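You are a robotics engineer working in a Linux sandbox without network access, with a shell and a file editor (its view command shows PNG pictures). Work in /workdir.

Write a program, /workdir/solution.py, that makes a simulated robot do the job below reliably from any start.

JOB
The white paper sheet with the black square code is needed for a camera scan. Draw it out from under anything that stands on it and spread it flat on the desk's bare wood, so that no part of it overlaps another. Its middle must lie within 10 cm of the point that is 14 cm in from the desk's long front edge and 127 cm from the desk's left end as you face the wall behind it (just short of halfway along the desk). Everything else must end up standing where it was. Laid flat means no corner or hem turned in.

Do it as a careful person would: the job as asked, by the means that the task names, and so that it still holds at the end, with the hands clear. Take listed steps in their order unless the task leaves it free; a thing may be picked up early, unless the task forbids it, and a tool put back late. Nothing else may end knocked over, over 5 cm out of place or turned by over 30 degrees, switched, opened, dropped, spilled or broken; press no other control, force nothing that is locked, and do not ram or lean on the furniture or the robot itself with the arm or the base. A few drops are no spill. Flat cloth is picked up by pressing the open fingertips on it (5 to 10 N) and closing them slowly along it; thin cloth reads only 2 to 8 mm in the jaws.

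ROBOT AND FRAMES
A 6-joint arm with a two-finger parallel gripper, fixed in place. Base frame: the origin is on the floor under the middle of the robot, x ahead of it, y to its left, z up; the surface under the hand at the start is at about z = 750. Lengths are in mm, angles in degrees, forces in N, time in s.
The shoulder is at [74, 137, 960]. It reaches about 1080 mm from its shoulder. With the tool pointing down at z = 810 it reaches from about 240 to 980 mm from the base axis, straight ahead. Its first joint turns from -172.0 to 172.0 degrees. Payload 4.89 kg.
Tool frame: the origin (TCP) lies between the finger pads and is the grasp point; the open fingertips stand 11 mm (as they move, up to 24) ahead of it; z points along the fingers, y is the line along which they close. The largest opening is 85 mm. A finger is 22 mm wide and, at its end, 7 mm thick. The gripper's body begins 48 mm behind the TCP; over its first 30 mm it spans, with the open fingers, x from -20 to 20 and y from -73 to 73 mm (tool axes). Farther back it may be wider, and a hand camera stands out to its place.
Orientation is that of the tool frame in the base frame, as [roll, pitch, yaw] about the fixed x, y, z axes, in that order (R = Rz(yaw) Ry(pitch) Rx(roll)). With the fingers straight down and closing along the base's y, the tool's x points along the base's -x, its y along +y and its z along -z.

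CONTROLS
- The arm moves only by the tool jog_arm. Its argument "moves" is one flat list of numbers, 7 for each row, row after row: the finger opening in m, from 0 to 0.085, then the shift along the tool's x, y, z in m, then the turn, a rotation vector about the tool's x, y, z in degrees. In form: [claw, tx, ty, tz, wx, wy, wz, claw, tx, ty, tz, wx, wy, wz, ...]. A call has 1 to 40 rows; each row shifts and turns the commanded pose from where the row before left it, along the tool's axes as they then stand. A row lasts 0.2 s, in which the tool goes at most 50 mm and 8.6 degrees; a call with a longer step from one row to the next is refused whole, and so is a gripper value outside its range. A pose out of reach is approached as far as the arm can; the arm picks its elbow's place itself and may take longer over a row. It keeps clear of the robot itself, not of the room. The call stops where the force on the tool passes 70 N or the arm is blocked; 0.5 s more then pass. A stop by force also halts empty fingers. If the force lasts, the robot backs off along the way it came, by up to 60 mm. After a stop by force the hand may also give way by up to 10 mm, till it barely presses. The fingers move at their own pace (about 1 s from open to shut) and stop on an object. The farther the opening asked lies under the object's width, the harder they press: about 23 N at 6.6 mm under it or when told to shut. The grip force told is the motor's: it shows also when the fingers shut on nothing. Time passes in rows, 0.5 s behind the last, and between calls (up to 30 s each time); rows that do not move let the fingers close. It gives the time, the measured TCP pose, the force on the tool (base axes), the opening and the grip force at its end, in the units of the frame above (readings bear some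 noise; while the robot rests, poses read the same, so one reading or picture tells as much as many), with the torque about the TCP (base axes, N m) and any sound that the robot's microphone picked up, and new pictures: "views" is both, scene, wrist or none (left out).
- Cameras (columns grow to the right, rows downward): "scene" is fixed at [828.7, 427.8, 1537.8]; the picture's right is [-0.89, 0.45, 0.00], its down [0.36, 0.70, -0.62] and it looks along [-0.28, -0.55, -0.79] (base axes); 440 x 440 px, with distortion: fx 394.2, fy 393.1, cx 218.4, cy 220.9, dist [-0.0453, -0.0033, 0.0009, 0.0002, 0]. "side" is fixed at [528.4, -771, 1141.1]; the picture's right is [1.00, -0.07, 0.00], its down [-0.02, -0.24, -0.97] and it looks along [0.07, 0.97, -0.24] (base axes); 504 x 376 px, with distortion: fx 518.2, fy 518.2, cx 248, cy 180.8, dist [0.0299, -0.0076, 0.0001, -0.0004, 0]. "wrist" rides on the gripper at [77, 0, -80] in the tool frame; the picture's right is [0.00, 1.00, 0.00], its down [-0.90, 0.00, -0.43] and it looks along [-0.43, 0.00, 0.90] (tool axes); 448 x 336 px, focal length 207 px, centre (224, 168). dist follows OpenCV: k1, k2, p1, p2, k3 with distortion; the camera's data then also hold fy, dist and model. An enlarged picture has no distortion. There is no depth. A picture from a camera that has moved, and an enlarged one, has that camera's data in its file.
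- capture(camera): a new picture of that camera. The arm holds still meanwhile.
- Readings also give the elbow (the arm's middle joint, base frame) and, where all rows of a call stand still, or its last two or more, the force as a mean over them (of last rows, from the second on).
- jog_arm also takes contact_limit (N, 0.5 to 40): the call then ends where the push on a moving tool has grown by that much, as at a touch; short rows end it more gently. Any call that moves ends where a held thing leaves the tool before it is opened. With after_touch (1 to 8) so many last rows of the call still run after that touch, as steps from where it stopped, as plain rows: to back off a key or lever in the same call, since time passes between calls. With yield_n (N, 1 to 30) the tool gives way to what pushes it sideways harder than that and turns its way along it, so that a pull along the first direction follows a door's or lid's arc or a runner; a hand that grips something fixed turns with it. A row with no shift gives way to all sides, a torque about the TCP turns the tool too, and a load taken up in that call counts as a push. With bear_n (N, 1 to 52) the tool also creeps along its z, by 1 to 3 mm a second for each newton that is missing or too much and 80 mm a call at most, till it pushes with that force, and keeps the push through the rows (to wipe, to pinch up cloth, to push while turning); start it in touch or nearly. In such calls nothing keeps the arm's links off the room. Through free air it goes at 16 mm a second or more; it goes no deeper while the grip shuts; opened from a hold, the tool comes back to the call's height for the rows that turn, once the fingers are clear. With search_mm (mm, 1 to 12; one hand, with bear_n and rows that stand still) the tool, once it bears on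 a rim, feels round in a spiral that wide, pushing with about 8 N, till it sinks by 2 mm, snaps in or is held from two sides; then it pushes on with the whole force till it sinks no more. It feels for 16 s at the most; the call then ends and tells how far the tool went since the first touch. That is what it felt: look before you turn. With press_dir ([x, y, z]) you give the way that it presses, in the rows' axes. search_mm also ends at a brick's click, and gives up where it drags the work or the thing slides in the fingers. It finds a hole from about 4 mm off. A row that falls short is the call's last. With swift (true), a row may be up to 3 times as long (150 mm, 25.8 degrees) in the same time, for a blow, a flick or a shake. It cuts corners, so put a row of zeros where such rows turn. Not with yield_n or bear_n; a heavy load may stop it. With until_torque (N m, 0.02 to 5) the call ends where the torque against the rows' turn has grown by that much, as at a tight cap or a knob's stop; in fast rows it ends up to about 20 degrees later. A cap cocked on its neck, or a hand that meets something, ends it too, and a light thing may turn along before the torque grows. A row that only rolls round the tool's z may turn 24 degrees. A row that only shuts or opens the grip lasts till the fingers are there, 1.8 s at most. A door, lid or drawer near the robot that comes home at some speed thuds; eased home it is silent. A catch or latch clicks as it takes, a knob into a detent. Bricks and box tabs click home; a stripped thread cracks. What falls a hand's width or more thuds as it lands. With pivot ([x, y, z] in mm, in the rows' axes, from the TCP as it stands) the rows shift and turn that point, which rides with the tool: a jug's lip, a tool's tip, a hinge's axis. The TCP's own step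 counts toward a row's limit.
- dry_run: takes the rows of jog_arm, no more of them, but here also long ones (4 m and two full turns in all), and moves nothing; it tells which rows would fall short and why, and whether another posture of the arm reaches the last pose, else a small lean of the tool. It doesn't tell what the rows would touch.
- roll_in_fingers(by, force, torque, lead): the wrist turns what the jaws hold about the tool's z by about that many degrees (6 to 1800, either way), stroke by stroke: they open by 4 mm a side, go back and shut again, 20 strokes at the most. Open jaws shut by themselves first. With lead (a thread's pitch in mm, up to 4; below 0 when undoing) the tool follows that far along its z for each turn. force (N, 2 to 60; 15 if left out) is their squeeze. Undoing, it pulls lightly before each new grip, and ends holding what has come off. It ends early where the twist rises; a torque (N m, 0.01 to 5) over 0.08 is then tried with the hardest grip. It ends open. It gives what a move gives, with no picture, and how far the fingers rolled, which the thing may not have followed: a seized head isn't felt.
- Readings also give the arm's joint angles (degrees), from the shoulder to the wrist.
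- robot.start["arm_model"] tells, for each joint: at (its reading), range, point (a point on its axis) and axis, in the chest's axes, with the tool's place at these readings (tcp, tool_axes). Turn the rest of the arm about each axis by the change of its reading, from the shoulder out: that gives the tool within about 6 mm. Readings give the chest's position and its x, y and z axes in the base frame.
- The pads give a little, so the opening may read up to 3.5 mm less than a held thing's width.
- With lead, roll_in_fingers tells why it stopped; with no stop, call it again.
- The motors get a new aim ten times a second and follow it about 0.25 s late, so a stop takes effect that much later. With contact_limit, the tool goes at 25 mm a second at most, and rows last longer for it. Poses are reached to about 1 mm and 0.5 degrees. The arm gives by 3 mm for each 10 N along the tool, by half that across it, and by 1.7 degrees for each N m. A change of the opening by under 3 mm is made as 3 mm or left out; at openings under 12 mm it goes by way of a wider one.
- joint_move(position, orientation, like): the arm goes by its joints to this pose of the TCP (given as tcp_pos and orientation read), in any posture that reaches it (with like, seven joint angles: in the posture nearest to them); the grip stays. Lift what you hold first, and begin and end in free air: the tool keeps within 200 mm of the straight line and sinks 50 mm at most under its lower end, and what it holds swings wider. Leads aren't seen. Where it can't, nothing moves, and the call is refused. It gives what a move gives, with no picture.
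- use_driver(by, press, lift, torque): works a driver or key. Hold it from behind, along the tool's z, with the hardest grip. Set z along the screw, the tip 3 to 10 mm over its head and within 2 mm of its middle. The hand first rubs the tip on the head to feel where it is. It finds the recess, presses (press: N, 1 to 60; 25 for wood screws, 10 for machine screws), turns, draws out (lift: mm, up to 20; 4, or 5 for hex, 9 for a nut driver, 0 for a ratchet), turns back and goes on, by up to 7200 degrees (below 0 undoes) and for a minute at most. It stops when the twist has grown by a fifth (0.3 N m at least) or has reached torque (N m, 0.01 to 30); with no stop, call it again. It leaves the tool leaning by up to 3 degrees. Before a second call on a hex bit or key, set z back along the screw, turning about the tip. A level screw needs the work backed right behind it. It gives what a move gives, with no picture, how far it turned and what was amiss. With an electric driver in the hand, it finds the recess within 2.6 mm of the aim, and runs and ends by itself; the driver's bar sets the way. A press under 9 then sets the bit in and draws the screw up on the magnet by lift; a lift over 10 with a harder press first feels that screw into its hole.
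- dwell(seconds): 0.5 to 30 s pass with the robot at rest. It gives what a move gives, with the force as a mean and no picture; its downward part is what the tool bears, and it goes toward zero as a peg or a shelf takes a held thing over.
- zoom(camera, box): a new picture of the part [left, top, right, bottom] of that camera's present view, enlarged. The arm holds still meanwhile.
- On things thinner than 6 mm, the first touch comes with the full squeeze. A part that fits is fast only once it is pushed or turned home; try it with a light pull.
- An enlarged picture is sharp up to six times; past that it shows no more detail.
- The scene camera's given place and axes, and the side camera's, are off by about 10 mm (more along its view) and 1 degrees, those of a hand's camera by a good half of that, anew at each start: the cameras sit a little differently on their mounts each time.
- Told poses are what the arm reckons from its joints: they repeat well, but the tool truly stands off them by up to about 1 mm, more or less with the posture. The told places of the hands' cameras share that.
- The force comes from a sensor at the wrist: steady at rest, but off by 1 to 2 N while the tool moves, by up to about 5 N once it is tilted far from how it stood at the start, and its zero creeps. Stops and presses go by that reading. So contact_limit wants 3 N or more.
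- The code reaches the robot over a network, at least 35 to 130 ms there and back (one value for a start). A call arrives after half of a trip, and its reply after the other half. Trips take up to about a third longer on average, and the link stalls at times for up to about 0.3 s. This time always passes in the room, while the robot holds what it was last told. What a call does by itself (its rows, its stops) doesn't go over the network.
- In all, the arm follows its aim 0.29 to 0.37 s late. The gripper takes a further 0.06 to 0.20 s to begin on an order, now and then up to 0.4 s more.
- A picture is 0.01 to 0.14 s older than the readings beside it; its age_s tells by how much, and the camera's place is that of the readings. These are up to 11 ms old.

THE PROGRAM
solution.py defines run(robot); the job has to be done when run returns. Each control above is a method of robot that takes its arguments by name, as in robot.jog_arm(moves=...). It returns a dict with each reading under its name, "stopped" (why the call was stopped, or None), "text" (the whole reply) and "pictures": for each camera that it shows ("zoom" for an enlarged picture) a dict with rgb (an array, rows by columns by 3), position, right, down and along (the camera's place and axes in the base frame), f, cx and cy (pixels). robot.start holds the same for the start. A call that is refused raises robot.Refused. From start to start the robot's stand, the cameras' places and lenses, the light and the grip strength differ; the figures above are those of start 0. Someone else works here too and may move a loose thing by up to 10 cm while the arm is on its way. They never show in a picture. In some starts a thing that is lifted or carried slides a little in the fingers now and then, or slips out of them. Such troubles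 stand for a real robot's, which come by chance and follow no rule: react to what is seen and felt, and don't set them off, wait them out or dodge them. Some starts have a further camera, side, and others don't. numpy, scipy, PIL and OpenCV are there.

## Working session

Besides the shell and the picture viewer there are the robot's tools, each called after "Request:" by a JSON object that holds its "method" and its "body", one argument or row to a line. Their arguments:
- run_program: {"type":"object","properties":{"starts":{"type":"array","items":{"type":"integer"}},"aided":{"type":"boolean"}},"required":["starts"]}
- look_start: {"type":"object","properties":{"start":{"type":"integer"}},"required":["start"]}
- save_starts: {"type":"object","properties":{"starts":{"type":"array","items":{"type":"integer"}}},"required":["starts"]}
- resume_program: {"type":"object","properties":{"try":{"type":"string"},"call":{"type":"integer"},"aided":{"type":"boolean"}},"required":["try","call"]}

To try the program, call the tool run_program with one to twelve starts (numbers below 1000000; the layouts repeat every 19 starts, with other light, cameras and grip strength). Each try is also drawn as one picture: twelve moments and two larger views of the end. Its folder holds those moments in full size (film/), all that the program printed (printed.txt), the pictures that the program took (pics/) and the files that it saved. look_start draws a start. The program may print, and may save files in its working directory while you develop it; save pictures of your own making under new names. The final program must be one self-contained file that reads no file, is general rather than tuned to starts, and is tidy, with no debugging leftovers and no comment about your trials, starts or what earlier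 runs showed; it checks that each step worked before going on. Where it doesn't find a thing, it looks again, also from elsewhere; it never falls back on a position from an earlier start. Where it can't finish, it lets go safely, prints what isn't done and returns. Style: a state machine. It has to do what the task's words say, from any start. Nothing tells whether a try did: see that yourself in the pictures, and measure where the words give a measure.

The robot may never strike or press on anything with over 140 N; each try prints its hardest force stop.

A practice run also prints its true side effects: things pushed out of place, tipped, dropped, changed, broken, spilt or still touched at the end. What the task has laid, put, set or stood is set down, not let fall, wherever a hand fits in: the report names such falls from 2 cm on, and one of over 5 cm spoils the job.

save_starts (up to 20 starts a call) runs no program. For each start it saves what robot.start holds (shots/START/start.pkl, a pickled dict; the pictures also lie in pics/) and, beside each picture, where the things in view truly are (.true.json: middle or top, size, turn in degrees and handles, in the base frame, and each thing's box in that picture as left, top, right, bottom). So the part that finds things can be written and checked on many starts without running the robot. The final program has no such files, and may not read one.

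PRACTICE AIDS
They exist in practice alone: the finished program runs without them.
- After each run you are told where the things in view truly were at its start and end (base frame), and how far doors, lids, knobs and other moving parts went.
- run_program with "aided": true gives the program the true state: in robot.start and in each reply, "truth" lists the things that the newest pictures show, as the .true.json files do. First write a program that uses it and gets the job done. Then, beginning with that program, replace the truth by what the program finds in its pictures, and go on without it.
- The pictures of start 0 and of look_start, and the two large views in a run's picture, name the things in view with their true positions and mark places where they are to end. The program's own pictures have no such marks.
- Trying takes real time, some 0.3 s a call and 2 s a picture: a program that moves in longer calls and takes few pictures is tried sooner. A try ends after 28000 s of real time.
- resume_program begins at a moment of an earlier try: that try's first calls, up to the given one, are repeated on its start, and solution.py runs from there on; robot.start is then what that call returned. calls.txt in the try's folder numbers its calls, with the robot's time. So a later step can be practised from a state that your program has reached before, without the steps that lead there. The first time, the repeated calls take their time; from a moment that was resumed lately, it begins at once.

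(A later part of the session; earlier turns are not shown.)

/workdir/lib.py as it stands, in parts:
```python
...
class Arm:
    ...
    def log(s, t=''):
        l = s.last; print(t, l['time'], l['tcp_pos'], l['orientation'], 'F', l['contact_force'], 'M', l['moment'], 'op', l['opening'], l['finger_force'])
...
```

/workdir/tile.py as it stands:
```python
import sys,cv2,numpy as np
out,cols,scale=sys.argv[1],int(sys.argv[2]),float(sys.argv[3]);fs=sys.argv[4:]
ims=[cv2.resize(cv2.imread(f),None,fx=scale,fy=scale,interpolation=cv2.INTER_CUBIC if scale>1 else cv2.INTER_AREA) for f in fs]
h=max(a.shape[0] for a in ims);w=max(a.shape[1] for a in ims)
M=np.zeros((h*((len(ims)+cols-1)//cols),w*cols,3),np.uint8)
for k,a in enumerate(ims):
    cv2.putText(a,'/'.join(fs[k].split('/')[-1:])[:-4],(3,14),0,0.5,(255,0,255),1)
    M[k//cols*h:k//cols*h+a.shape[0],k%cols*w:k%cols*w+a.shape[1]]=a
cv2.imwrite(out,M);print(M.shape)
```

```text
truly, at the end (base frame, mm): marker sheet middle [917.0, -37.0, 753.0], its own corners [[877.0, 140.0, 753.0], [763.0, -134.0, 753.0], [957.0, -215.0, 753.0], [1071.0, 59.0, 754.0]], 100% lying open; desk front strip top [600.0, -420.0, 750.0], turned -90.0 degrees; phone middle [930.0, -76.0, 828.0], turned -93.0 degrees; phone stand middle [965.0, -78.0, 784.0], turned to 44.0 degrees (shut 0.0, open 44.0); receiver band button middle [931.0, 10.0, 798.0], slid to -0.0 (shut 0.0, open 1.0); receiver search button middle [936.0, 10.0, 811.0], slid to -0.0 (shut 0.0, open 1.0); receiver channel button middle [927.0, 10.0, 784.0], slid to -0.0 (shut 0.0, open 1.0); receiver power button middle [940.0, 10.0, 825.0], slid to -0.0 (shut 0.0, open 1.0); receiver record button middle [923.0, 10.0, 771.0], slid to -0.0 (shut 0.0, open 1.0); desk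 mat middle [983.0, -128.0, 751.0], turned -88.0 degrees; aisle side small motor middle [857.0, -206.0, 857.0], turned to 0.0 degrees (shut 0.0, open 360.0); inner whip aerial middle [962.0, 31.0, 875.0], turned to -0.0 degrees (shut 0.0, open 75.0); aisle side propeller middle [851.0, -190.0, 870.0], turned -90.0 degrees; black jumper wire middle [1006.0, -24.0, 754.0]; red jumper wire middle [1017.0, -26.0, 754.0]; video receiver middle [938.0, 72.0, 793.0], turned -89.0 degrees
truly, parts that move: aisle side small motor turns from 0 (shut) to 360 (open) degrees: 0 at the start, 0 to 0 on the way, 0 at the end; inner whip aerial turns from 0 (shut) to 75 (open) degrees: -0 at the start, -0 to -0 on the way, -0 at the end; outer whip aerial turns from 0 (shut) to 75 (open) degrees: -0 at the start, -0 to -0 on the way, -0 at the end; phone stand turns from 0 (shut) to 44 (open) degrees: 44 at the start, 44 to 44 on the way, 44 at the end; inner heavy motor turns from 0 (shut) to 360 (open) degrees: -0 at the start, -0 to -0 on the way, -0 at the end; battery strap turns from 0 (shut) to 150 (open) degrees: -0 at the start, -0 to -0 on the way, -0 at the end; receiver power button slides from 0 (shut) to 1 (open) mm: -0 at the start, -0 to -0 on the way, -0 at the end; receiver search button slides from 0 (shut) to 1 (open) mm: -0 at the start, -0 to -0 on the way, -0 at the end
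go 1.1 [469.6, -49.9, 1099.6] [-179.9, 11.9, 179.9] F [0.4, 0.8, -0.6] M [-0.08, 0.04, 0.0] op 85.3 0.1
go 4.2 [490.3, 112.5, 1288.7] [-179.7, 40.0, -95.3] F [0.3, 3.2, 1.4] M [-0.45, 0.06, -0.01] op 85.3 0.1
go 7.1 [712.4, -64.5, 1028.0] [179.6, 17.0, -172.4] F [0.8, 1.3, -0.6] M [-0.15, 0.1, -0.04] op 85.3 0.1
[-20.6, 14.7, 0.0, 95.8, 125.4, 81.7, -27.1]
go 9.7 [739.4, -192.8, 1004.8] [-153.8, 14.9, -101.2] F [2.3, 2.5, -1.2] M [-0.26, 0.24, -0.09] op 85.3 0.0
[-34.7, 20.5, 0.0, 96.4, 136.8, 67.2, -105.9]
go 13.5 [686.6, -60.9, 959.0] [144.5, 14.5, 138.3] F [3.1, 2.6, -0.4] M [-0.23, 0.35, -0.03] op 85.3 0.1
[-30.1, 14.8, 0.0, 116.5, 153.1, 58.1, 13.2]
go 16.1 [801.1, -79.8, 1074.1] [179.7, 1.1, -159.5] F [-0.5, -0.1, -0.6] M [0.01, -0.06, -0.01] op 85.3 0.0
[-16.8, 34.0, 0.0, 55.6, 90.3, 89.1, -37.3]
go 18.6 [479.5, -179.4, 1049.2] [-179.8, 0.7, 179.8] F [0.6, 0.3, -0.2] M [-0.03, 0.11, -0.01] op 85.3 0.0
jm 22.3 [620.2, -180.2, 1000.3] [179.9, -60.3, 0.2] F [3.5, 3.2, -0.9] M [-0.19, 0.2, -0.35] op 85.3 0.1
[-47.2, 11.7, 0.0, 105.6, -12.8, -50.3, -28.3] None
go 24.0 [699.5, -69.9, 879.4] [-179.4, -71.7, -3.5] F [4.8, 3.1, -1.4] M [-0.13, 0.11, -0.39] op 85.3 0.0
      [('marke', [917.0, -37.0, 753.0], None), ('aisle', [857.0, -206.0, 857.0], None), ('phone', [930.0, -76.0, 828.0], -93.0, 77), ('video', [938.0, 72.0, 793.0], -89.0, 73)]
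go 25.6 [818.4, -70.6, 832.5] [179.7, -77.9, -2.8] F [3.9, 3.8, -0.5] M [-0.12, 0.15, -0.51] op 85.3 0.2
      [('marke', [917.0, -37.0, 753.0], None), ('phone', [930.0, -76.0, 828.0], -93.0, 77), ('aisle', [857.0, -206.0, 857.0], None), ('video', [938.0, 72.0, 793.0], -89.0, 73), ('black', [1006.0, -24.0, 754.0], None), ('red j', [1017.0, -26.0, 754.0], None)]
go 27.4 [881.7, -73.8, 819.7] [179.8, -77.9, -2.8] F [3.9, 3.9, -0.4] M [-0.12, 0.16, -0.53] op 85.3 0.0
      [('marke', [917.0, -37.0, 753.0], None), ('phone', [930.0, -76.0, 828.0], -93.0, 77), ('aisle', [857.0, -206.0, 857.0], None), ('black', [1006.0, -24.0, 754.0], None), ('red j', [1017.0, -26.0, 754.0], None), ('video', [938.0, 72.0, 793.0], -89.0, 73)]

start 15: the program ran to its end; ended at 28 s after 22 calls; force stops 0; side effects: none; picture: runs/019_start15/film.png
truly, at the start (base frame, mm): marker sheet middle [917.0, -37.0, 753.0], its own corners [[877.0, 140.0, 753.0], [763.0, -134.0, 753.0], [957.0, -215.0, 753.0], [1071.0, 59.0, 754.0]], 100% lying open; desk front strip top [600.0, -420.0, 750.0], turned -90.0 degrees; propeller nut middle [659.0, 297.0, 907.0], turned -90.0 degrees; aisle side heavy motor middle [659.0, 297.0, 860.0], turned to -0.0 degrees (shut 0.0, open 360.0); usb stick middle [844.0, 194.0, 758.0], turned -4.0 degrees
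truly, at the end (base frame, mm): marker sheet middle [917.0, -37.0, 753.0], its own corners [[877.0, 140.0, 753.0], [763.0, -134.0, 753.0], [957.0, -215.0, 753.0], [1071.0, 59.0, 754.0]], 100% lying open; desk front strip top [600.0, -420.0, 750.0], turned -90.0 degrees; phone middle [930.0, -76.0, 828.0], turned -93.0 degrees; phone stand middle [965.0, -78.0, 784.0], turned to 44.0 degrees (shut 0.0, open 44.0); receiver band button middle [931.0, 10.0, 798.0], slid to -0.0 (shut 0.0, open 1.0); receiver search button middle [936.0, 10.0, 811.0], slid to -0.0 (shut 0.0, open 1.0); receiver channel button middle [927.0, 10.0, 784.0], slid to -0.0 (shut 0.0, open 1.0); receiver power button middle [940.0, 10.0, 825.0], slid to -0.0 (shut 0.0, open 1.0); receiver record button middle [923.0, 10.0, 771.0], slid to -0.0 (shut 0.0, open 1.0); desk mat middle [983.0, -128.0, 751.0], turned -88.0 degrees; aisle side small motor middle [857.0, -206.0, 857.0], turned to 0.0 degrees (shut 0.0, open 360.0); inner whip aerial middle [962.0, 31.0, 875.0], turned to -0.0 degrees (shut 0.0, open 75.0); aisle side propeller middle [851.0, -190.0, 870.0], turned -90.0 degrees; lock nut middle [857.0, -206.0, 877.0], turned -90.0 degrees; black jumper wire middle [1006.0, -24.0, 754.0]; red jumper wire middle [1017.0, -26.0, 754.0]
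truly, parts that move: aisle side heavy motor turns from 0 (shut) to 360 (open) degrees: -0 at the start, -0 to -0 on the way, -0 at the end; aisle side small motor turns from 0 (shut) to 360 (open) degrees: 0 at the start, 0 to 0 on the way, 0 at the end; inner whip aerial turns from 0 (shut) to 75 (open) degrees: -0 at the start, -0 to -0 on the way, -0 at the end; outer whip aerial turns from 0 (shut) to 75 (open) degrees: -0 at the start, -0 to -0 on the way, -0 at the end; phone stand turns from 0 (shut) to 44 (open) degrees: 44 at the start, 44 to 44 on the way, 44 at the end; inner heavy motor turns from 0 (shut) to 360 (open) degrees: -0 at the start, -0 to -0 on the way, -0 at the end; receiver power button slides from 0 (shut) to 1 (open) mm: -0 at the start, -0 to -0 on the way, -0 at the end; receiver search button slides from 0 (shut) to 1 (open) mm: -0 at the start, -0 to -0 on the way, -0 at the end
go 2.0 [469.8, -49.8, 1100.0] [179.8, 11.9, 179.8] F [-0.1, 0.4, -0.4] M [-0.05, 0.0, -0.01] op 85.2 0.0
go 5.1 [489.6, 113.6, 1288.0] [-179.6, 39.5, -95.1] F [0.1, -0.9, -0.4] M [0.11, 0.0, 0.04] op 85.2 0.0
go 7.9 [713.1, -64.2, 1027.3] [179.5, 16.6, -172.7] F [-0.3, 0.0, 0.2] M [-0.03, -0.05, 0.0] op 85.2 0.0
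[-20.4, 15.0, 0.0, 95.4, 125.0, 81.9, -26.8]
go 10.4 [739.7, -193.5, 1003.5] [-153.5, 14.8, -101.2] F [0.5, 0.9, 0.0] M [-0.1, 0.05, -0.02] op 85.2 0.1
[-34.7, 20.6, 0.0, 96.6, 137.5, 67.2, -105.9]
go 14.1 [686.2, -60.7, 959.9] [144.3, 14.5, 138.6] F [-0.2, -0.4, 0.6] M [0.05, -0.01, 0.06] op 85.2 0.2
[-30.2, 14.7, 0.0, 116.4, 152.7, 57.8, 12.8]
go 16.6 [800.7, -79.4, 1074.1] [179.6, 1.3, -159.4] F [-0.3, 0.5, -0.8] M [-0.07, -0.03, 0.0] op 85.2 0.0
[-16.9, 33.8, 0.0, 56.0, 90.6, 88.9, -37.4]
go 19.2 [479.5, -179.2, 1049.4] [-179.6, 0.4, 179.8] F [0.5, -0.3, 0.1] M [0.04, 0.1, 0.0] op 85.2 0.0
jm 22.8 [619.2, -179.8, 1000.2] [179.7, -60.1, 0.4] F [-1.7, 0.8, 1.0] M [-0.02, -0.02, -0.08] op 85.2 0.0
[-47.1, 11.6, 0.0, 105.6, -13.0, -50.6, -28.4] None
go 24.5 [700.8, -69.2, 880.0] [-179.2, -71.9, -3.8] F [-3.1, 1.3, 0.8] M [-0.01, -0.07, -0.14] op 85.2 0.0
      [('marke', [917.0, -37.0, 753.0], None), ('aisle', [857.0, -206.0, 857.0], None), ('phone', [930.0, -76.0, 828.0], -93.0, 77), ('video', [938.0, 72.0, 793.0], -89.0, 73)]
go 26.0 [818.5, -71.1, 832.4] [179.7, -78.1, -2.8] F [-3.1, 1.7, 1.3] M [0.0, 0.06, -0.2] op 85.2 0.1
      [('marke', [917.0, -37.0, 753.0], None), ('phone', [930.0, -76.0, 828.0], -93.0, 77), ('aisle', [857.0, -206.0, 857.0], None), ('video', [938.0, 72.0, 793.0], -89.0, 73), ('black', [1006.0, -24.0, 754.0], None)]
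go 27.7 [881.9, -73.7, 819.7] [179.8, -78.1, -2.9] F [-3.5, 1.3, 0.7] M [-0.01, -0.03, -0.15] op 85.2 0.0
      [('marke', [917.0, -37.0, 753.0], None), ('phone', [930.0, -76.0, 828.0], -93.0, 77), ('aisle', [857.0, -206.0, 857.0], None), ('black', [1006.0, -24.0, 754.0], None), ('red j', [1017.0, -26.0, 754.0], None)]

start 18: the program ran to its end; ended at 28 s after 22 calls; force stops 0; side effects: none; picture: runs/019_start18/film.png
truly, at the start (base frame, mm): marker sheet middle [917.0, 13.0, 753.0], its own corners [[877.0, 190.0, 753.0], [763.0, -84.0, 753.0], [957.0, -165.0, 753.0], [1071.0, 109.0, 754.0]], 100% lying open; desk front strip top [600.0, -370.0, 750.0], turned -90.0 degrees; propeller nut middle [659.0, 347.0, 907.0], turned -90.0 degrees; aisle side heavy motor middle [659.0, 347.0, 860.0], turned to -0.0 degrees (shut 0.0, open 360.0); usb stick middle [844.0, 244.0, 758.0], turned -4.0 degrees; outer whip aerial middle [961.0, 157.0, 877.0], turned to -0.0 degrees (shut 0.0, open 75.0); inner whip aerial middle [962.0, 81.0, 875.0], turned to -0.0 degrees (shut 0.0, open 75.0)
truly, at the end (base frame, mm): marker sheet middle [917.0, 13.0, 753.0], its own corners [[877.0, 190.0, 753.0], [763.0, -84.0, 753.0], [957.0, -165.0, 753.0], [1071.0, 109.0, 754.0]], 100% lying open; desk front strip top [600.0, -370.0, 750.0], turned -90.0 degrees; phone middle [930.0, -26.0, 828.0], turned -93.0 degrees; phone stand middle [965.0, -28.0, 784.0], turned to 44.0 degrees (shut 0.0, open 44.0); receiver band button middle [931.0, 60.0, 798.0], slid to -0.0 (shut 0.0, open 1.0); receiver search button middle [936.0, 60.0, 811.0], slid to -0.0 (shut 0.0, open 1.0); receiver channel button middle [927.0, 60.0, 784.0], slid to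 -0.0 (shut 0.0, open 1.0); receiver power button middle [940.0, 60.0, 825.0], slid to -0.0 (shut 0.0, open 1.0); receiver record button middle [923.0, 60.0, 771.0], slid to -0.0 (shut 0.0, open 1.0); desk mat middle [983.0, -78.0, 751.0], turned -88.0 degrees; aisle side small motor middle [857.0, -156.0, 857.0], turned to 0.0 degrees (shut 0.0, open 360.0); inner whip aerial middle [962.0, 81.0, 875.0], turned to -0.0 degrees (shut 0.0, open 75.0); aisle side propeller middle [851.0, -140.0, 870.0], turned -90.0 degrees; lock nut middle [857.0, -156.0, 877.0], turned -90.0 degrees; black jumper wire middle [1006.0, 26.0, 754.0]; red jumper wire middle [1017.0, 24.0, 754.0]
truly, parts that move: aisle side heavy motor turns from 0 (shut) to 360 (open) degrees: -0 at the start, -0 to -0 on the way, -0 at the end; outer whip aerial turns from 0 (shut) to 75 (open) degrees: -0 at the start, -0 to -0 on the way, -0 at the end; inner whip aerial turns from 0 (shut) to 75 (open) degrees: -0 at the start, -0 to -0 on the way, -0 at the end; aisle side small motor turns from 0 (shut) to 360 (open) degrees: 0 at the start, 0 to 0 on the way, 0 at the end; phone stand turns from 0 (shut) to 44 (open) degrees: 44 at the start, 44 to 44 on the way, 44 at the end; inner heavy motor turns from 0 (shut) to 360 (open) degrees: -0 at the start, -0 to -0 on the way, -0 at the end; battery strap turns from 0 (shut) to 150 (open) degrees: -0 at the start, -0 to -0 on the way, -0 at the end; receiver power button slides from 0 (shut) to 1 (open) mm: -0 at the start, -0 to -0 on the way, -0 at the end
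go 1.9 [469.9, -49.8, 1100.1] [179.7, 12.1, -179.7] F [0.5, 0.7, -0.2] M [-0.07, 0.03, -0.02] op 85.1 0.1
go 4.8 [493.3, 163.0, 1285.0] [-179.9, 38.5, -96.2] F [0.5, 0.1, 0.3] M [-0.03, 0.04, 0.09] op 85.1 0.1
go 7.7 [711.9, -13.0, 1026.7] [179.6, 16.8, -172.4] F [0.0, 0.4, 0.7] M [-0.06, 0.02, 0.01] op 85.1 0.1
[-15.6, 14.3, 0.0, 96.6, 126.3, 83.1, -22.4]
go 10.4 [739.5, -143.1, 1004.7] [-153.5, 15.1, -101.5] F [0.2, 0.1, 0.9] M [-0.01, 0.06, 0.03] op 85.1 0.1
[-30.6, 18.7, 0.0, 99.7, 140.2, 68.5, -101.3]
go 14.1 [686.3, -11.6, 959.8] [144.6, 14.1, 139.1] F [0.0, -0.5, 1.1] M [0.03, 0.04, 0.11] op 85.1 0.1
[-25.2, 14.1, 0.0, 117.7, 155.7, 59.7, 17.7]
go 16.7 [799.8, -30.4, 1075.3] [-179.9, 1.6, -160.0] F [0.0, -0.4, 0.0] M [0.06, 0.0, 0.01] op 85.1 0.1
[-13.0, 32.7, 0.0, 57.7, 91.8, 89.2, -33.0]
go 19.3 [480.1, -130.1, 1050.0] [-179.8, 0.3, -179.9] F [0.9, 0.1, 0.3] M [-0.01, 0.13, 0.02] op 85.1 0.0
jm 23.0 [620.3, -129.7, 999.5] [-180.0, -59.9, 0.1] F [0.8, -0.4, 1.2] M [0.06, 0.14, 0.09] op 85.1 0.1
[-41.4, 8.4, 0.0, 109.0, -10.3, -55.0, -23.9] None
go 24.7 [699.6, -20.3, 880.8] [-179.7, -71.9, -3.4] F [0.3, -0.4, 1.3] M [0.05, 0.14, 0.11] op 85.1 0.1
      [('marke', [917.0, 13.0, 753.0], None), ('aisle', [857.0, -156.0, 857.0], None), ('phone', [930.0, -26.0, 828.0], -93.0, 77), ('video', [938.0, 122.0, 793.0], -89.0, 73)]
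go 26.3 [819.2, -19.9, 833.1] [178.8, -78.1, -1.9] F [0.3, -0.4, 1.2] M [0.05, 0.14, 0.11] op 85.1 0.0
      [('marke', [917.0, 13.0, 753.0], None), ('phone', [930.0, -26.0, 828.0], -93.0, 77), ('aisle', [857.0, -156.0, 857.0], None), ('video', [938.0, 122.0, 793.0], -89.0, 73), ('black', [1006.0, 26.0, 754.0], None)]
go 28.1 [881.6, -23.3, 819.4] [-178.7, -78.1, -4.2] F [-0.1, -0.2, 1.6] M [0.05, 0.18, 0.08] op 85.1 0.2
      [('marke', [917.0, 13.0, 753.0], None), ('phone', [930.0, -26.0, 828.0], -93.0, 77), ('aisle', [857.0, -156.0, 857.0], None), ('black', [1006.0, 26.0, 754.0], None), ('red j', [1017.0, 24.0, 754.0], None)]
```

```bash
cd /workdir && python3 tile.py pics/t.png 6 0.66 $(for s in 0 9 12; do for n in s0 s1 s2 c0 c1 c2 c3 f0 f1 f2 f3; do echo runs/019_start$s/$n.png; done; echo runs/019_start$s/f3.png; done)
```

```text
(1332, 1776, 3)
```

View /workdir/pics/t.png

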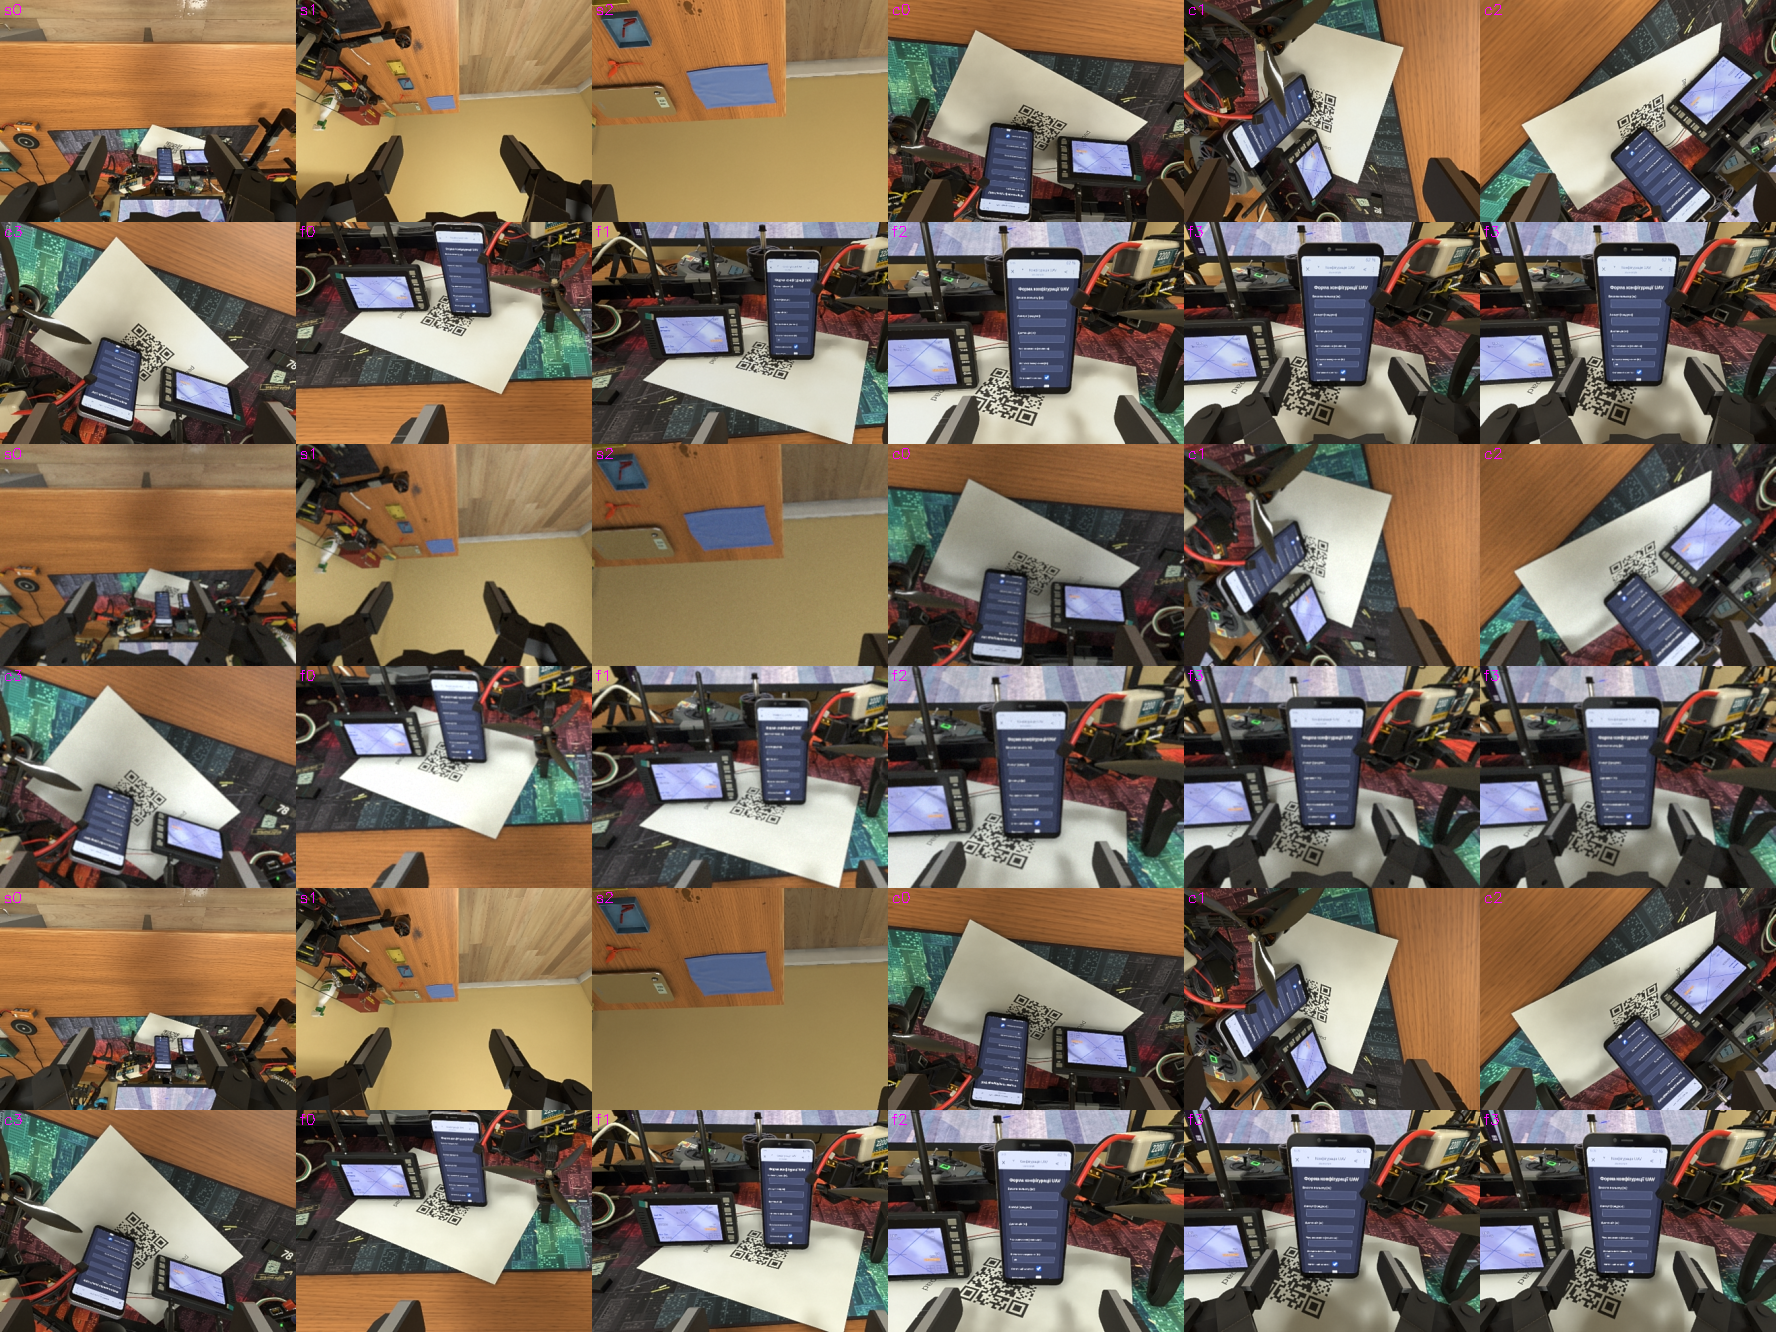

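```bash
cd /workdir && mkdir -p src && cat > src/10_geometry.py <<'E'
# ------------------------------------------------------------------ geometry

def turn(axis, degrees):
    return Rotation.from_euler(axis, degrees, degrees=True).as_matrix()


def attitude(yaw=0.0, lean=0.0, roll=0.0):
    """Tool axes: fingers down, leaned forward by lean, then turned about the vertical by yaw."""
    return turn('z', yaw) @ turn('y', -lean) @ np.diag([-1.0, 1.0, -1.0]) @ turn('z', roll)


def wrap(degrees, period=360.0):
    return (degrees + period / 2) % period - period / 2


def place(pose, points):
    """Points in the frame of a flat pose (x, y, yaw), as seen in the base frame."""
    return np.asarray(points, float) @ turn('z', pose[2])[:2, :2].T + pose[:2]


def unplace(pose, points):
    """Points of the base frame, as seen in the frame of a flat pose."""
    return (np.asarray(points, float) - pose[:2]) @ turn('z', pose[2])[:2, :2]


def carried(before, after, pose):
    """Where a pose ends up when it rides on something that goes from before to after."""
    return np.r_[place(after, unplace(before, pose[:2])), pose[2] + after[2] - before[2]]


def apart(a, b):
    """Distance and angle between two flat poses."""
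    return np.linalg.norm(a[:2] - b[:2]), abs(wrap(a[2] - b[2]))


def at_height(points, z):
    points = np.asarray(points, float)
    return np.concatenate([points, np.full(points.shape[:-1] + (1,), z)], -1)


def fit_line(along, across, tolerance):
    """Slope, offset and support of the line across = slope * along + offset that most points keep to."""
    first, second = np.triu_indices(len(along), max(1, len(along) // 5))
    slopes = (across[second] - across[first]) / (along[second] - along[first])
    offsets = across[first] - slopes * along[first]
    near = abs(slopes[:, None] * along + offsets[:, None] - across) < tolerance
    best = near[near.sum(1).argmax()]
    return (*np.polyfit(along[best], across[best], 1), best.sum())


E
cat > src/20_view.py <<'E'
# ------------------------------------------------------------------ pictures

class View:
    """A picture of the hand camera; mount is the shift and turn from its told to its true pose."""

    def __init__(self, picture, mount):
        self.rgb = picture['rgb'].astype(np.float32)
        self.told_eye = np.array(picture['position'], float)
        self.told_axes = np.c_[picture['right'], picture['down'], picture['along']]
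        self.focal = np.array([picture['f'], picture.get('fy', picture['f'])])
        self.centre = np.array([picture['cx'], picture['cy']]) - 0.5
        self.remount(mount)

    def remount(self, mount):
        self.eye = self.told_eye + self.told_axes @ mount[:3]
        self.axes = self.told_axes @ Rotation.from_rotvec(mount[3:6], degrees=True).as_matrix()

    def pixels(self, points):
        local = (np.asarray(points, float) - self.eye) @ self.axes
        return self.centre + self.focal * local[..., :2] / np.maximum(local[..., 2:], 1.0)

    def on_plane(self, pixels, z):
        rays = at_height((pixels - self.centre) / self.focal, 1.0) @ self.axes.T
        return (self.eye + rays * (z - self.eye[2]) / rays[..., 2:])[..., :2]

    def shows(self, points):
        uv = self.pixels(points)
        return ((uv > 1) & (uv < np.array(self.rgb.shape[1::-1]) - 2)).all(-1)

    def sample(self, points, image=None):
        """The picture (or an image made from it) at these points in space."""
        return read(self.rgb if image is None else image, self.pixels(points))


def read(image, uv):
    """Interpolated values of an image at pixel positions of any shape."""
    count = uv.size // 2
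    rows = np.resize(uv.astype(np.float32), (count // 1024 + 1, 1024, 2))
    values = cv2.remap(image, rows, None, cv2.INTER_LINEAR, borderMode=cv2.BORDER_REPLICATE)
    return values.reshape(-1, *image.shape[2:])[:count].reshape(uv.shape[:-1] + image.shape[2:])


def grid(middle, half_x, half_y, step):
    """Flat points around middle; x grows down the rows and y along the columns."""
    xs = np.arange(-half_x, half_x + step / 2, step) + middle[0]
    ys = np.arange(-half_y, half_y + step / 2, step) + middle[1]
    return np.stack(np.meshgrid(xs, ys, indexing='ij'), -1)


def blur(image, sigma):
    return cv2.GaussianBlur(image, (0, 0), sigma)


def redness(rgb):
    return np.log((rgb[..., 0] + 5) / (rgb[..., 1] + 5))


def whiteness(rgb):
    return np.log(rgb.min(-1) + 20)


def peak(profiles):
    """Sub-sample place and height of the highest value along the last axis."""
    index = profiles[..., 1:-1].argmax(-1)[..., None] + 1
    left, top, right = (np.take_along_axis(profiles, index + k, -1)[..., 0] for k in (-1, 0, 1))
    nudge = 0.5 * (right - left) / np.maximum(2 * top - left - right, 1e-9)
    return index[..., 0] + np.clip(nudge, -1, 1), top


# ------------------------------------------------------------------ camera calibration

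def match_ground(views, middle, z, reach):
    """Pixel pairs that show the same spot of the mat or the sheet in two of the views."""
    half = 10
    spots = at_height(grid(middle, 150, 220, 1.0), z)
    tops, usable = [], []
    for view in views:
        rgb = view.sample(spots)
        wood = (redness(blur(rgb, 2)) > 0.25) & (rgb[..., 1] > 1.2 * rgb[..., 2])
        tops.append(blur(np.log(rgb.mean(-1) + 30), 1.0))
        usable.append(cv2.erode((view.shows(spots) & ~wood).astype(np.uint8), np.ones((2 * half + 1,) * 2)))
    matches = []
    for a, b in zip(*np.triu_indices(len(views), 1)):
        mask = usable[a] & usable[b]
        edge = half + reach
        mask[:edge], mask[-edge:], mask[:, :edge], mask[:, -edge:] = 0, 0, 0, 0
        corners = cv2.goodFeaturesToTrack(tops[a], 250, 0.003, 9, mask=mask, blockSize=7)
        here, there = [], []
        for c, r in [] if corners is None else corners[:, 0].astype(int):
            scores = cv2.matchTemplate(tops[b][r - edge:r + edge + 1, c - edge:c + edge + 1],
                                       tops[a][r - half:r + half + 1, c - half:c + half + 1],
                                       cv2.TM_CCOEFF_NORMED)
            row, column = np.unravel_index(scores.argmax(), scores.shape)
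            if scores[row, column] > 0.85 and 0 < min(row, column) and max(row, column) < 2 * reach:
                here.append(spots[r, c])
                there.append(spots[r, c] + [peak(scores[:, column])[0] - reach, peak(scores[row])[0] - reach, 0])
        if here:
            matches.append((views[a], views[a].pixels(here), views[b], views[b].pixels(there)))
    return matches


def calibrate(views, middle, z):
    """The camera's mounting error and the mat's height that make the views agree, or None."""
    def misfit(values):
        for view in views:
            view.remount(values)
        return np.concatenate([a.on_plane(here, values[6]) - b.on_plane(there, values[6])
                               for a, here, b, there in matches])

    values = np.r_[np.zeros(6), z]
    for view in views:
        view.remount(values)
    for reach, scale in ((24, 4.0), (8, 1.0), (4, 0.5)):
        matches = match_ground(views, middle, values[6], reach)
        if len(matches) < len(views):
            return None
        values = least_squares(lambda v: np.r_[misfit(v).ravel(), v[:3] / 10, v[3:6]],
                               values, loss='cauchy', f_scale=scale).x
        errors = np.linalg.norm(misfit(values), axis=1)
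    if (errors < 1.5).sum() < 80 or np.median(errors) > 1.5:
        return None
    return values[:6], values[6]


E
cat > src/30_sheet.py <<'E'
# ------------------------------------------------------------------ the sheet and the desk

def outline(half_x, half_y, step):
    """Points on the border of a rectangle, their outward normals and the number of their side."""
    points, normals, sides = [], [], []
    for side, normal in enumerate(np.array([[-1.0, 0], [0, -1], [1, 0], [0, 1]])):
        length = abs(normal @ [half_y, half_x]) - step / 2
        along = np.linspace(-length, length, int(2 * length / step) + 1)[:, None] * normal[::-1]
        points.append(normal * [half_x, half_y] + along)
        normals.append(np.tile(normal, (len(along), 1)))
        sides.append(np.full(len(along), side))
    return np.concatenate(points), np.concatenate(normals), np.concatenate(sides)


def sheet_corners(pose):
    return place(pose, SHEET_HALF * [[-1, 1], [-1, -1], [1, -1], [1, 1]])


def find_sheet(view, middle, reach, z):
    """Pose of the sheet within reach of middle and the share of each edge that is seen, or None."""
    step = 5.0
    white = blur(whiteness(view.rgb), 0.8)
    window = grid((0, 0), 195, 195, step)
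    spots = at_height(grid(middle, reach + 195, reach + 195, step), z)
    top = view.sample(spots, white)
    low, high = np.percentile(white, [50, 99])
    top = (np.clip((top - low) / max(high - low, 0.5), 0, 0.8) * view.shows(spots)).astype(np.float32)
    best = (-np.inf,)
    for yaw in range(-90, 90, 3):
        depth = (SHEET_HALF - abs(unplace(np.array([0, 0, yaw]), window))).min(-1)
        shape = np.where(depth > 0, np.where(depth < 25, 1.0, 0.3), -1.0 * (depth > -20))
        scores = cv2.matchTemplate(top, shape.astype(np.float32), cv2.TM_CCORR)
        row, column = np.unravel_index(scores.argmax(), scores.shape)
        if scores[row, column] > best[0]:
            best = scores[row, column], np.r_[middle[0] - reach + row * step, middle[1] - reach + column * step, yaw]
    pose = best[1]
    points, normals, sides = outline(*SHEET_HALF, 5.0)
    for span in (20.0, 8.0, 4.0):
        offsets = np.linspace(-span, span, 33)
        probes = at_height(place(pose, points[:, None] + normals[:, None] * offsets[:, None]), z)
        out = at_height(place(np.r_[0, 0, pose[2]], normals), 0)[:, None] * 2.0
        index, fall = peak(view.sample(probes - out, white) - view.sample(probes + out, white))
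        seen = (fall > 0.15) & view.shows(probes).all(1)
        if seen.sum() < 40:
            return None
        edge = place(pose, points + normals * np.interp(index, np.arange(33), offsets)[:, None])

        def misfit(trial):
            return ((unplace(trial, edge) - points) * normals).sum(1)
        pose = least_squares(lambda trial: misfit(trial)[seen], pose, loss='cauchy', f_scale=span / 6).x
    good = seen & (abs(misfit(pose)) < 3.0)
    shares = np.array([good[sides == side].mean() for side in range(4)])
    code = view.sample(at_height(place(pose, grid((0, 0), 34, 34, 2)), z), white)
    paper = view.sample(at_height(place(pose, (points - 10 * normals)[good]), z), white)
    if good.mean() < 0.35 or min(shares[::2].max(), shares[1::2].max()) < 0.3:
        return None
    if (code < np.median(paper) - 0.3).mean() < 0.15:
        return None
    return pose, shares


E
cat > src/00_head.py <<'E'
import numpy as np
import cv2
from scipy.optimize import least_squares
from scipy.spatial.transform import Rotation

SHEET_HALF = np.array([105.0, 148.5])

E
cat > dev.py <<'E'
import glob,pickle,time,sys
exec(''.join(open(f).read() for f in sorted(glob.glob('/workdir/src/[0-5]*.py'))))
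def P(run,n): return pickle.load(open(f'/workdir/runs/{run}/{n}.pkl','rb'))
def T(p,name):
    for t in p['truth']:
        if t['name']==name: return t
def sheet_truth(p):
    c=np.array(T(p,'marker sheet')['own_corners'])[:,:2]; d=c[3]-c[0]+c[2]-c[1]; e=c[0]-c[1]+c[3]-c[2]
    return np.r_[c.mean(0), np.degrees(np.arctan2(e[1],e[0]))-90]
S19=[0,1,2,3,4,6,9,11,12,13,15,18]
np.set_printoptions(precision=1,suppress=True,linewidth=200)
E
cat > t1.py <<'E'
from dev import *
cal={}
for s in S19:
    run=f'019_start{s}'; t0=time.time()
    v=View(P(run,'s0'),np.zeros(6)); tr=sheet_truth(P(run,'s0'))
    r=find_sheet(v,(800,0),400,753)
    print(s,'s0',None if r is None else (r[0]-tr,(r[1]*100).round()),end=' ')
    for names in (['c0','c1','c2','c3','f0'],['c0','c1','c2','c3']):
        vs=[View(P(run,n),np.zeros(6)) for n in names]
        c=calibrate(vs,tr[:2]-[30,0],750)
        print('\n   ',np.round(c[0],2),round(c[1],1),round(time.time()-t0,1),end=' ')
        if len(names)==5: cal[s]=c
        for n in ['c0','c3','f0','f1']:
            r=find_sheet(View(P(run,n),c[0]),tr[:2]+[10,-20],60,c[1]); print(None if r is None else r[0]-tr,end=' ')
    print()
pickle.dump(cal,open('cal19.pkl','wb'))
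E
python3 t1.py
```

```text
0 s0 (array([-4.2,  1.7, -0. ]), array([90., 93., 37.,  2.])) 
    [-7.8  2.7 -5.5  0.2  0.5  0.1] 752.7 1.9 [-1.5 -0.5  0.1] [-1.6 -0.5  0.1] [-1.7 -0.5  0.1] [-2.  -0.7  0.1] 
    [-7.7  2.7  2.6  0.2  0.5  0.1] 752.7 3.2 [ 0.9  1.1 -0.1] [ 0.7  1.  -0. ] [-0.4 -1.6 -0. ] [ 0.8  0.6 -0. ] 
1 s0 (array([ 8.6, -5.7,  0.5]), array([100., 100.,   2.,   5.])) 
    [ 2.6 -2.8 -3.3  0.5  0.5  0.6] 753.1 1.9 [ 0.1 -0.5  0. ] [ 0.2 -0.   0.1] [-0.1  0.1 -0. ] [-0.3  0.4  0. ] 
    [ 1.8 -2.6 10.7  0.5  0.5  0.4] 752.8 3.3 [4.4 2.5 0.2] [4.7 2.8 0.2] [ 1.7 -1.2  0.1] [ 4.5  2.9 -0. ] 
2 s0 (array([  3.9, -13.1,   0.1]), array([ 86., 100.,   2.,   5.])) 
    [ 6.   4.3 -0.3  0.7  0.5  0.3] 753.3 1.7 [ 1.8 -1.3 -0.1] [ 1.7 -1.2 -0.1] [ 1.5 -1.5 -0.1] [ 1.6 -1.3 -0.1] 
    [6.6 4.6 4.5 0.8 0.4 0.4] 753.5 3.2 [ 3.  -0.3 -0.4] [ 2.8 -0.5 -0.3] [ 2.1 -2.3 -0.2] [ 2.9 -0.7 -0.3] 
3 s0 (array([-5.7,  1.7,  0.2]), array([71., 93., 56.,  0.])) 
    [ 0.   5.4 -6.5  0.2 -0.3  0.1] 752.6 1.8 [ 0.8 -1.2 -0.1] [ 0.4 -0.7 -0.1] [ 0.4 -1.2 -0.1] [ 0.6 -0.5 -0. ] 
    [ 0.8  5.7  2.2  0.3 -0.4  0.3] 752.8 3.2 [ 3.5  0.8 -0.2] [ 3.5  1.3 -0.3] [ 1.9 -2.2 -0.2] [ 3.7  0.8 -0.1] 
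4 s0 (array([2. , 2.6, 0.5]), array([100., 100.,  44.,  29.])) 
    [  0.    0.1 -11.3   0.6   0.    0.4] 753.2 2.5 [-4.  -0.2 -0.1] [-4.4  0.1 -0. ] [-4.3  0.  -0.1] [-5.2  0.4  0.1] 
    [-0.2  0.1 -1.4  0.6  0.   0.1] 753.1 4.1 [-0.9  2.1  0.2] [-1.4  2.1  0.1] [-3.7 -0.6  0.1] [-2.2  2.3  0.2] 
6 s0 (array([  2.2, -10.8,   0.2]), array([98., 98., 42., 21.])) 
    [  2.5  -6.5 -17.    0.1   0.7  -0.1] 752.2 2.2 [-1.7 -0.1  0.2] [-1.6 -0.4  0.3] [-2.  -0.1  0.1] [-1.2 -0.4  0.2] 
    [  1.6  -6.6 -17.    0.1   0.8  -0.2] 752.0 3.8 [-1.7 -0.1  0.4] [-1.6 -0.4  0.4] [-2.  -0.   0.1] [-1.1 -0.2  0.2] 
9 s0 (array([-3.7, -8.8,  0.3]), array([86., 98., 29., 19.])) 
    [ 3.9 -1.4 -7.1 -0.1  0.2 -0.1] 752.1 2.1 [ 2.1 -0.4  0.3] [ 2.1 -0.6  0.3] [ 1.8 -0.5  0.2] [2.3 0.2 0.2] 
    [ 3.7 -1.3  7.9 -0.1  0.2 -0.1] 752.1 3.4 [6.7 2.9 0.3] [7.  2.6 0.3] [ 4.2 -1.9  0.2] [7.4 2.7 0.1] 
11 s0 (array([ 1.2, -0.1,  0.2]), array([100., 100.,   0.,   5.])) 
    [-0.8  2.1  4.2  0.5 -0.1  0.2] 752.5 1.9 [-1.1 -1.  -0.1] [-1.1 -0.8 -0.1] [-1.2 -1.  -0.1] [-1.8 -0.7 -0. ] 
    [-0.6  2.1 15.   0.5 -0.1  0.3] 752.6 3.3 [ 2.3  1.4 -0.2] [ 2.3  1.4 -0.2] [ 0.7 -2.3 -0.2] [ 2.1  1.  -0.2] 
12 s0 (array([ 1.9, -7.7, -0.8]), array([95., 95., 51.,  7.])) 
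    [ 2.  -1.5 -4.1 -0.1  0.3 -1. ] 753.1 1.7 [-0.7  0.7  0.2] [-0.5  0.6  0.3] [-0.8  0.6  0.2] [-1.1  0.   0.2] 
    [ 1.4 -1.5  2.6 -0.   0.4 -1. ] 753.0 2.9 [1.1 2.  0.2] [1.1 1.6 0.2] [ 0.2 -0.4  0. ] [1.2 1.2 0. ] 
13 s0 (array([ 3.3, 13.6,  0.7]), array([100., 100.,  10.,   2.])) 
    [-5.2 -5.6 -8.6 -0.  -0.6  0.5] 753.3 1.7 [-1.6  0.2  0.1] [-1.6  0.   0. ] [-1.7 -0.1  0.1] [-2.2 -0.2  0.1] 
    [-5.  -5.6 -9.9  0.  -0.6  0.6] 753.3 2.9 [-2.2 -0.1 -0.1] [-2.1 -0.3 -0.1] [-1.5 -0.2 -0. ] [-2.5 -0.5 -0. ] 
15 s0 (array([-3.8, -5.7, -0.2]), array([100., 100.,  10.,  19.])) 
    [-1.8  4.4 -0.6  0.3  0.5  0. ] 753.5 1.7 [-1.1 -1.4 -0. ] [-1.1 -0.9 -0. ] [-1.3 -1.3 -0. ] [-1.9 -1.8 -0.1] 
    [-1.4  4.6 -7.6  0.3  0.5  0.1] 753.5 2.9 [-3.7 -2.9 -0.1] [-3.8 -2.5 -0.1] [-2.3 -0.7 -0.1] [-4.7 -3.2 -0.1] 
18 s0 (array([-19. ,   4.6,  -0.2]), array([100., 100.,  49.,  29.])) 
    [-4.6  4.5 -2.9 -0.5  0.1 -0.3] 752.7 1.6 [-0.7  1.5  0.1] [-1.3  2.   0.2] [-1.5  1.5  0.1] [-1.2  2.3  0.1] 
    [-3.8  5.1 12.7 -0.5  0.  -0.3] 752.9 2.7 [4.3 5.  0.2] [3.9 5.3 0.2] [ 0.3 -0.   0.2] [3.7 5.  0.2] 
```

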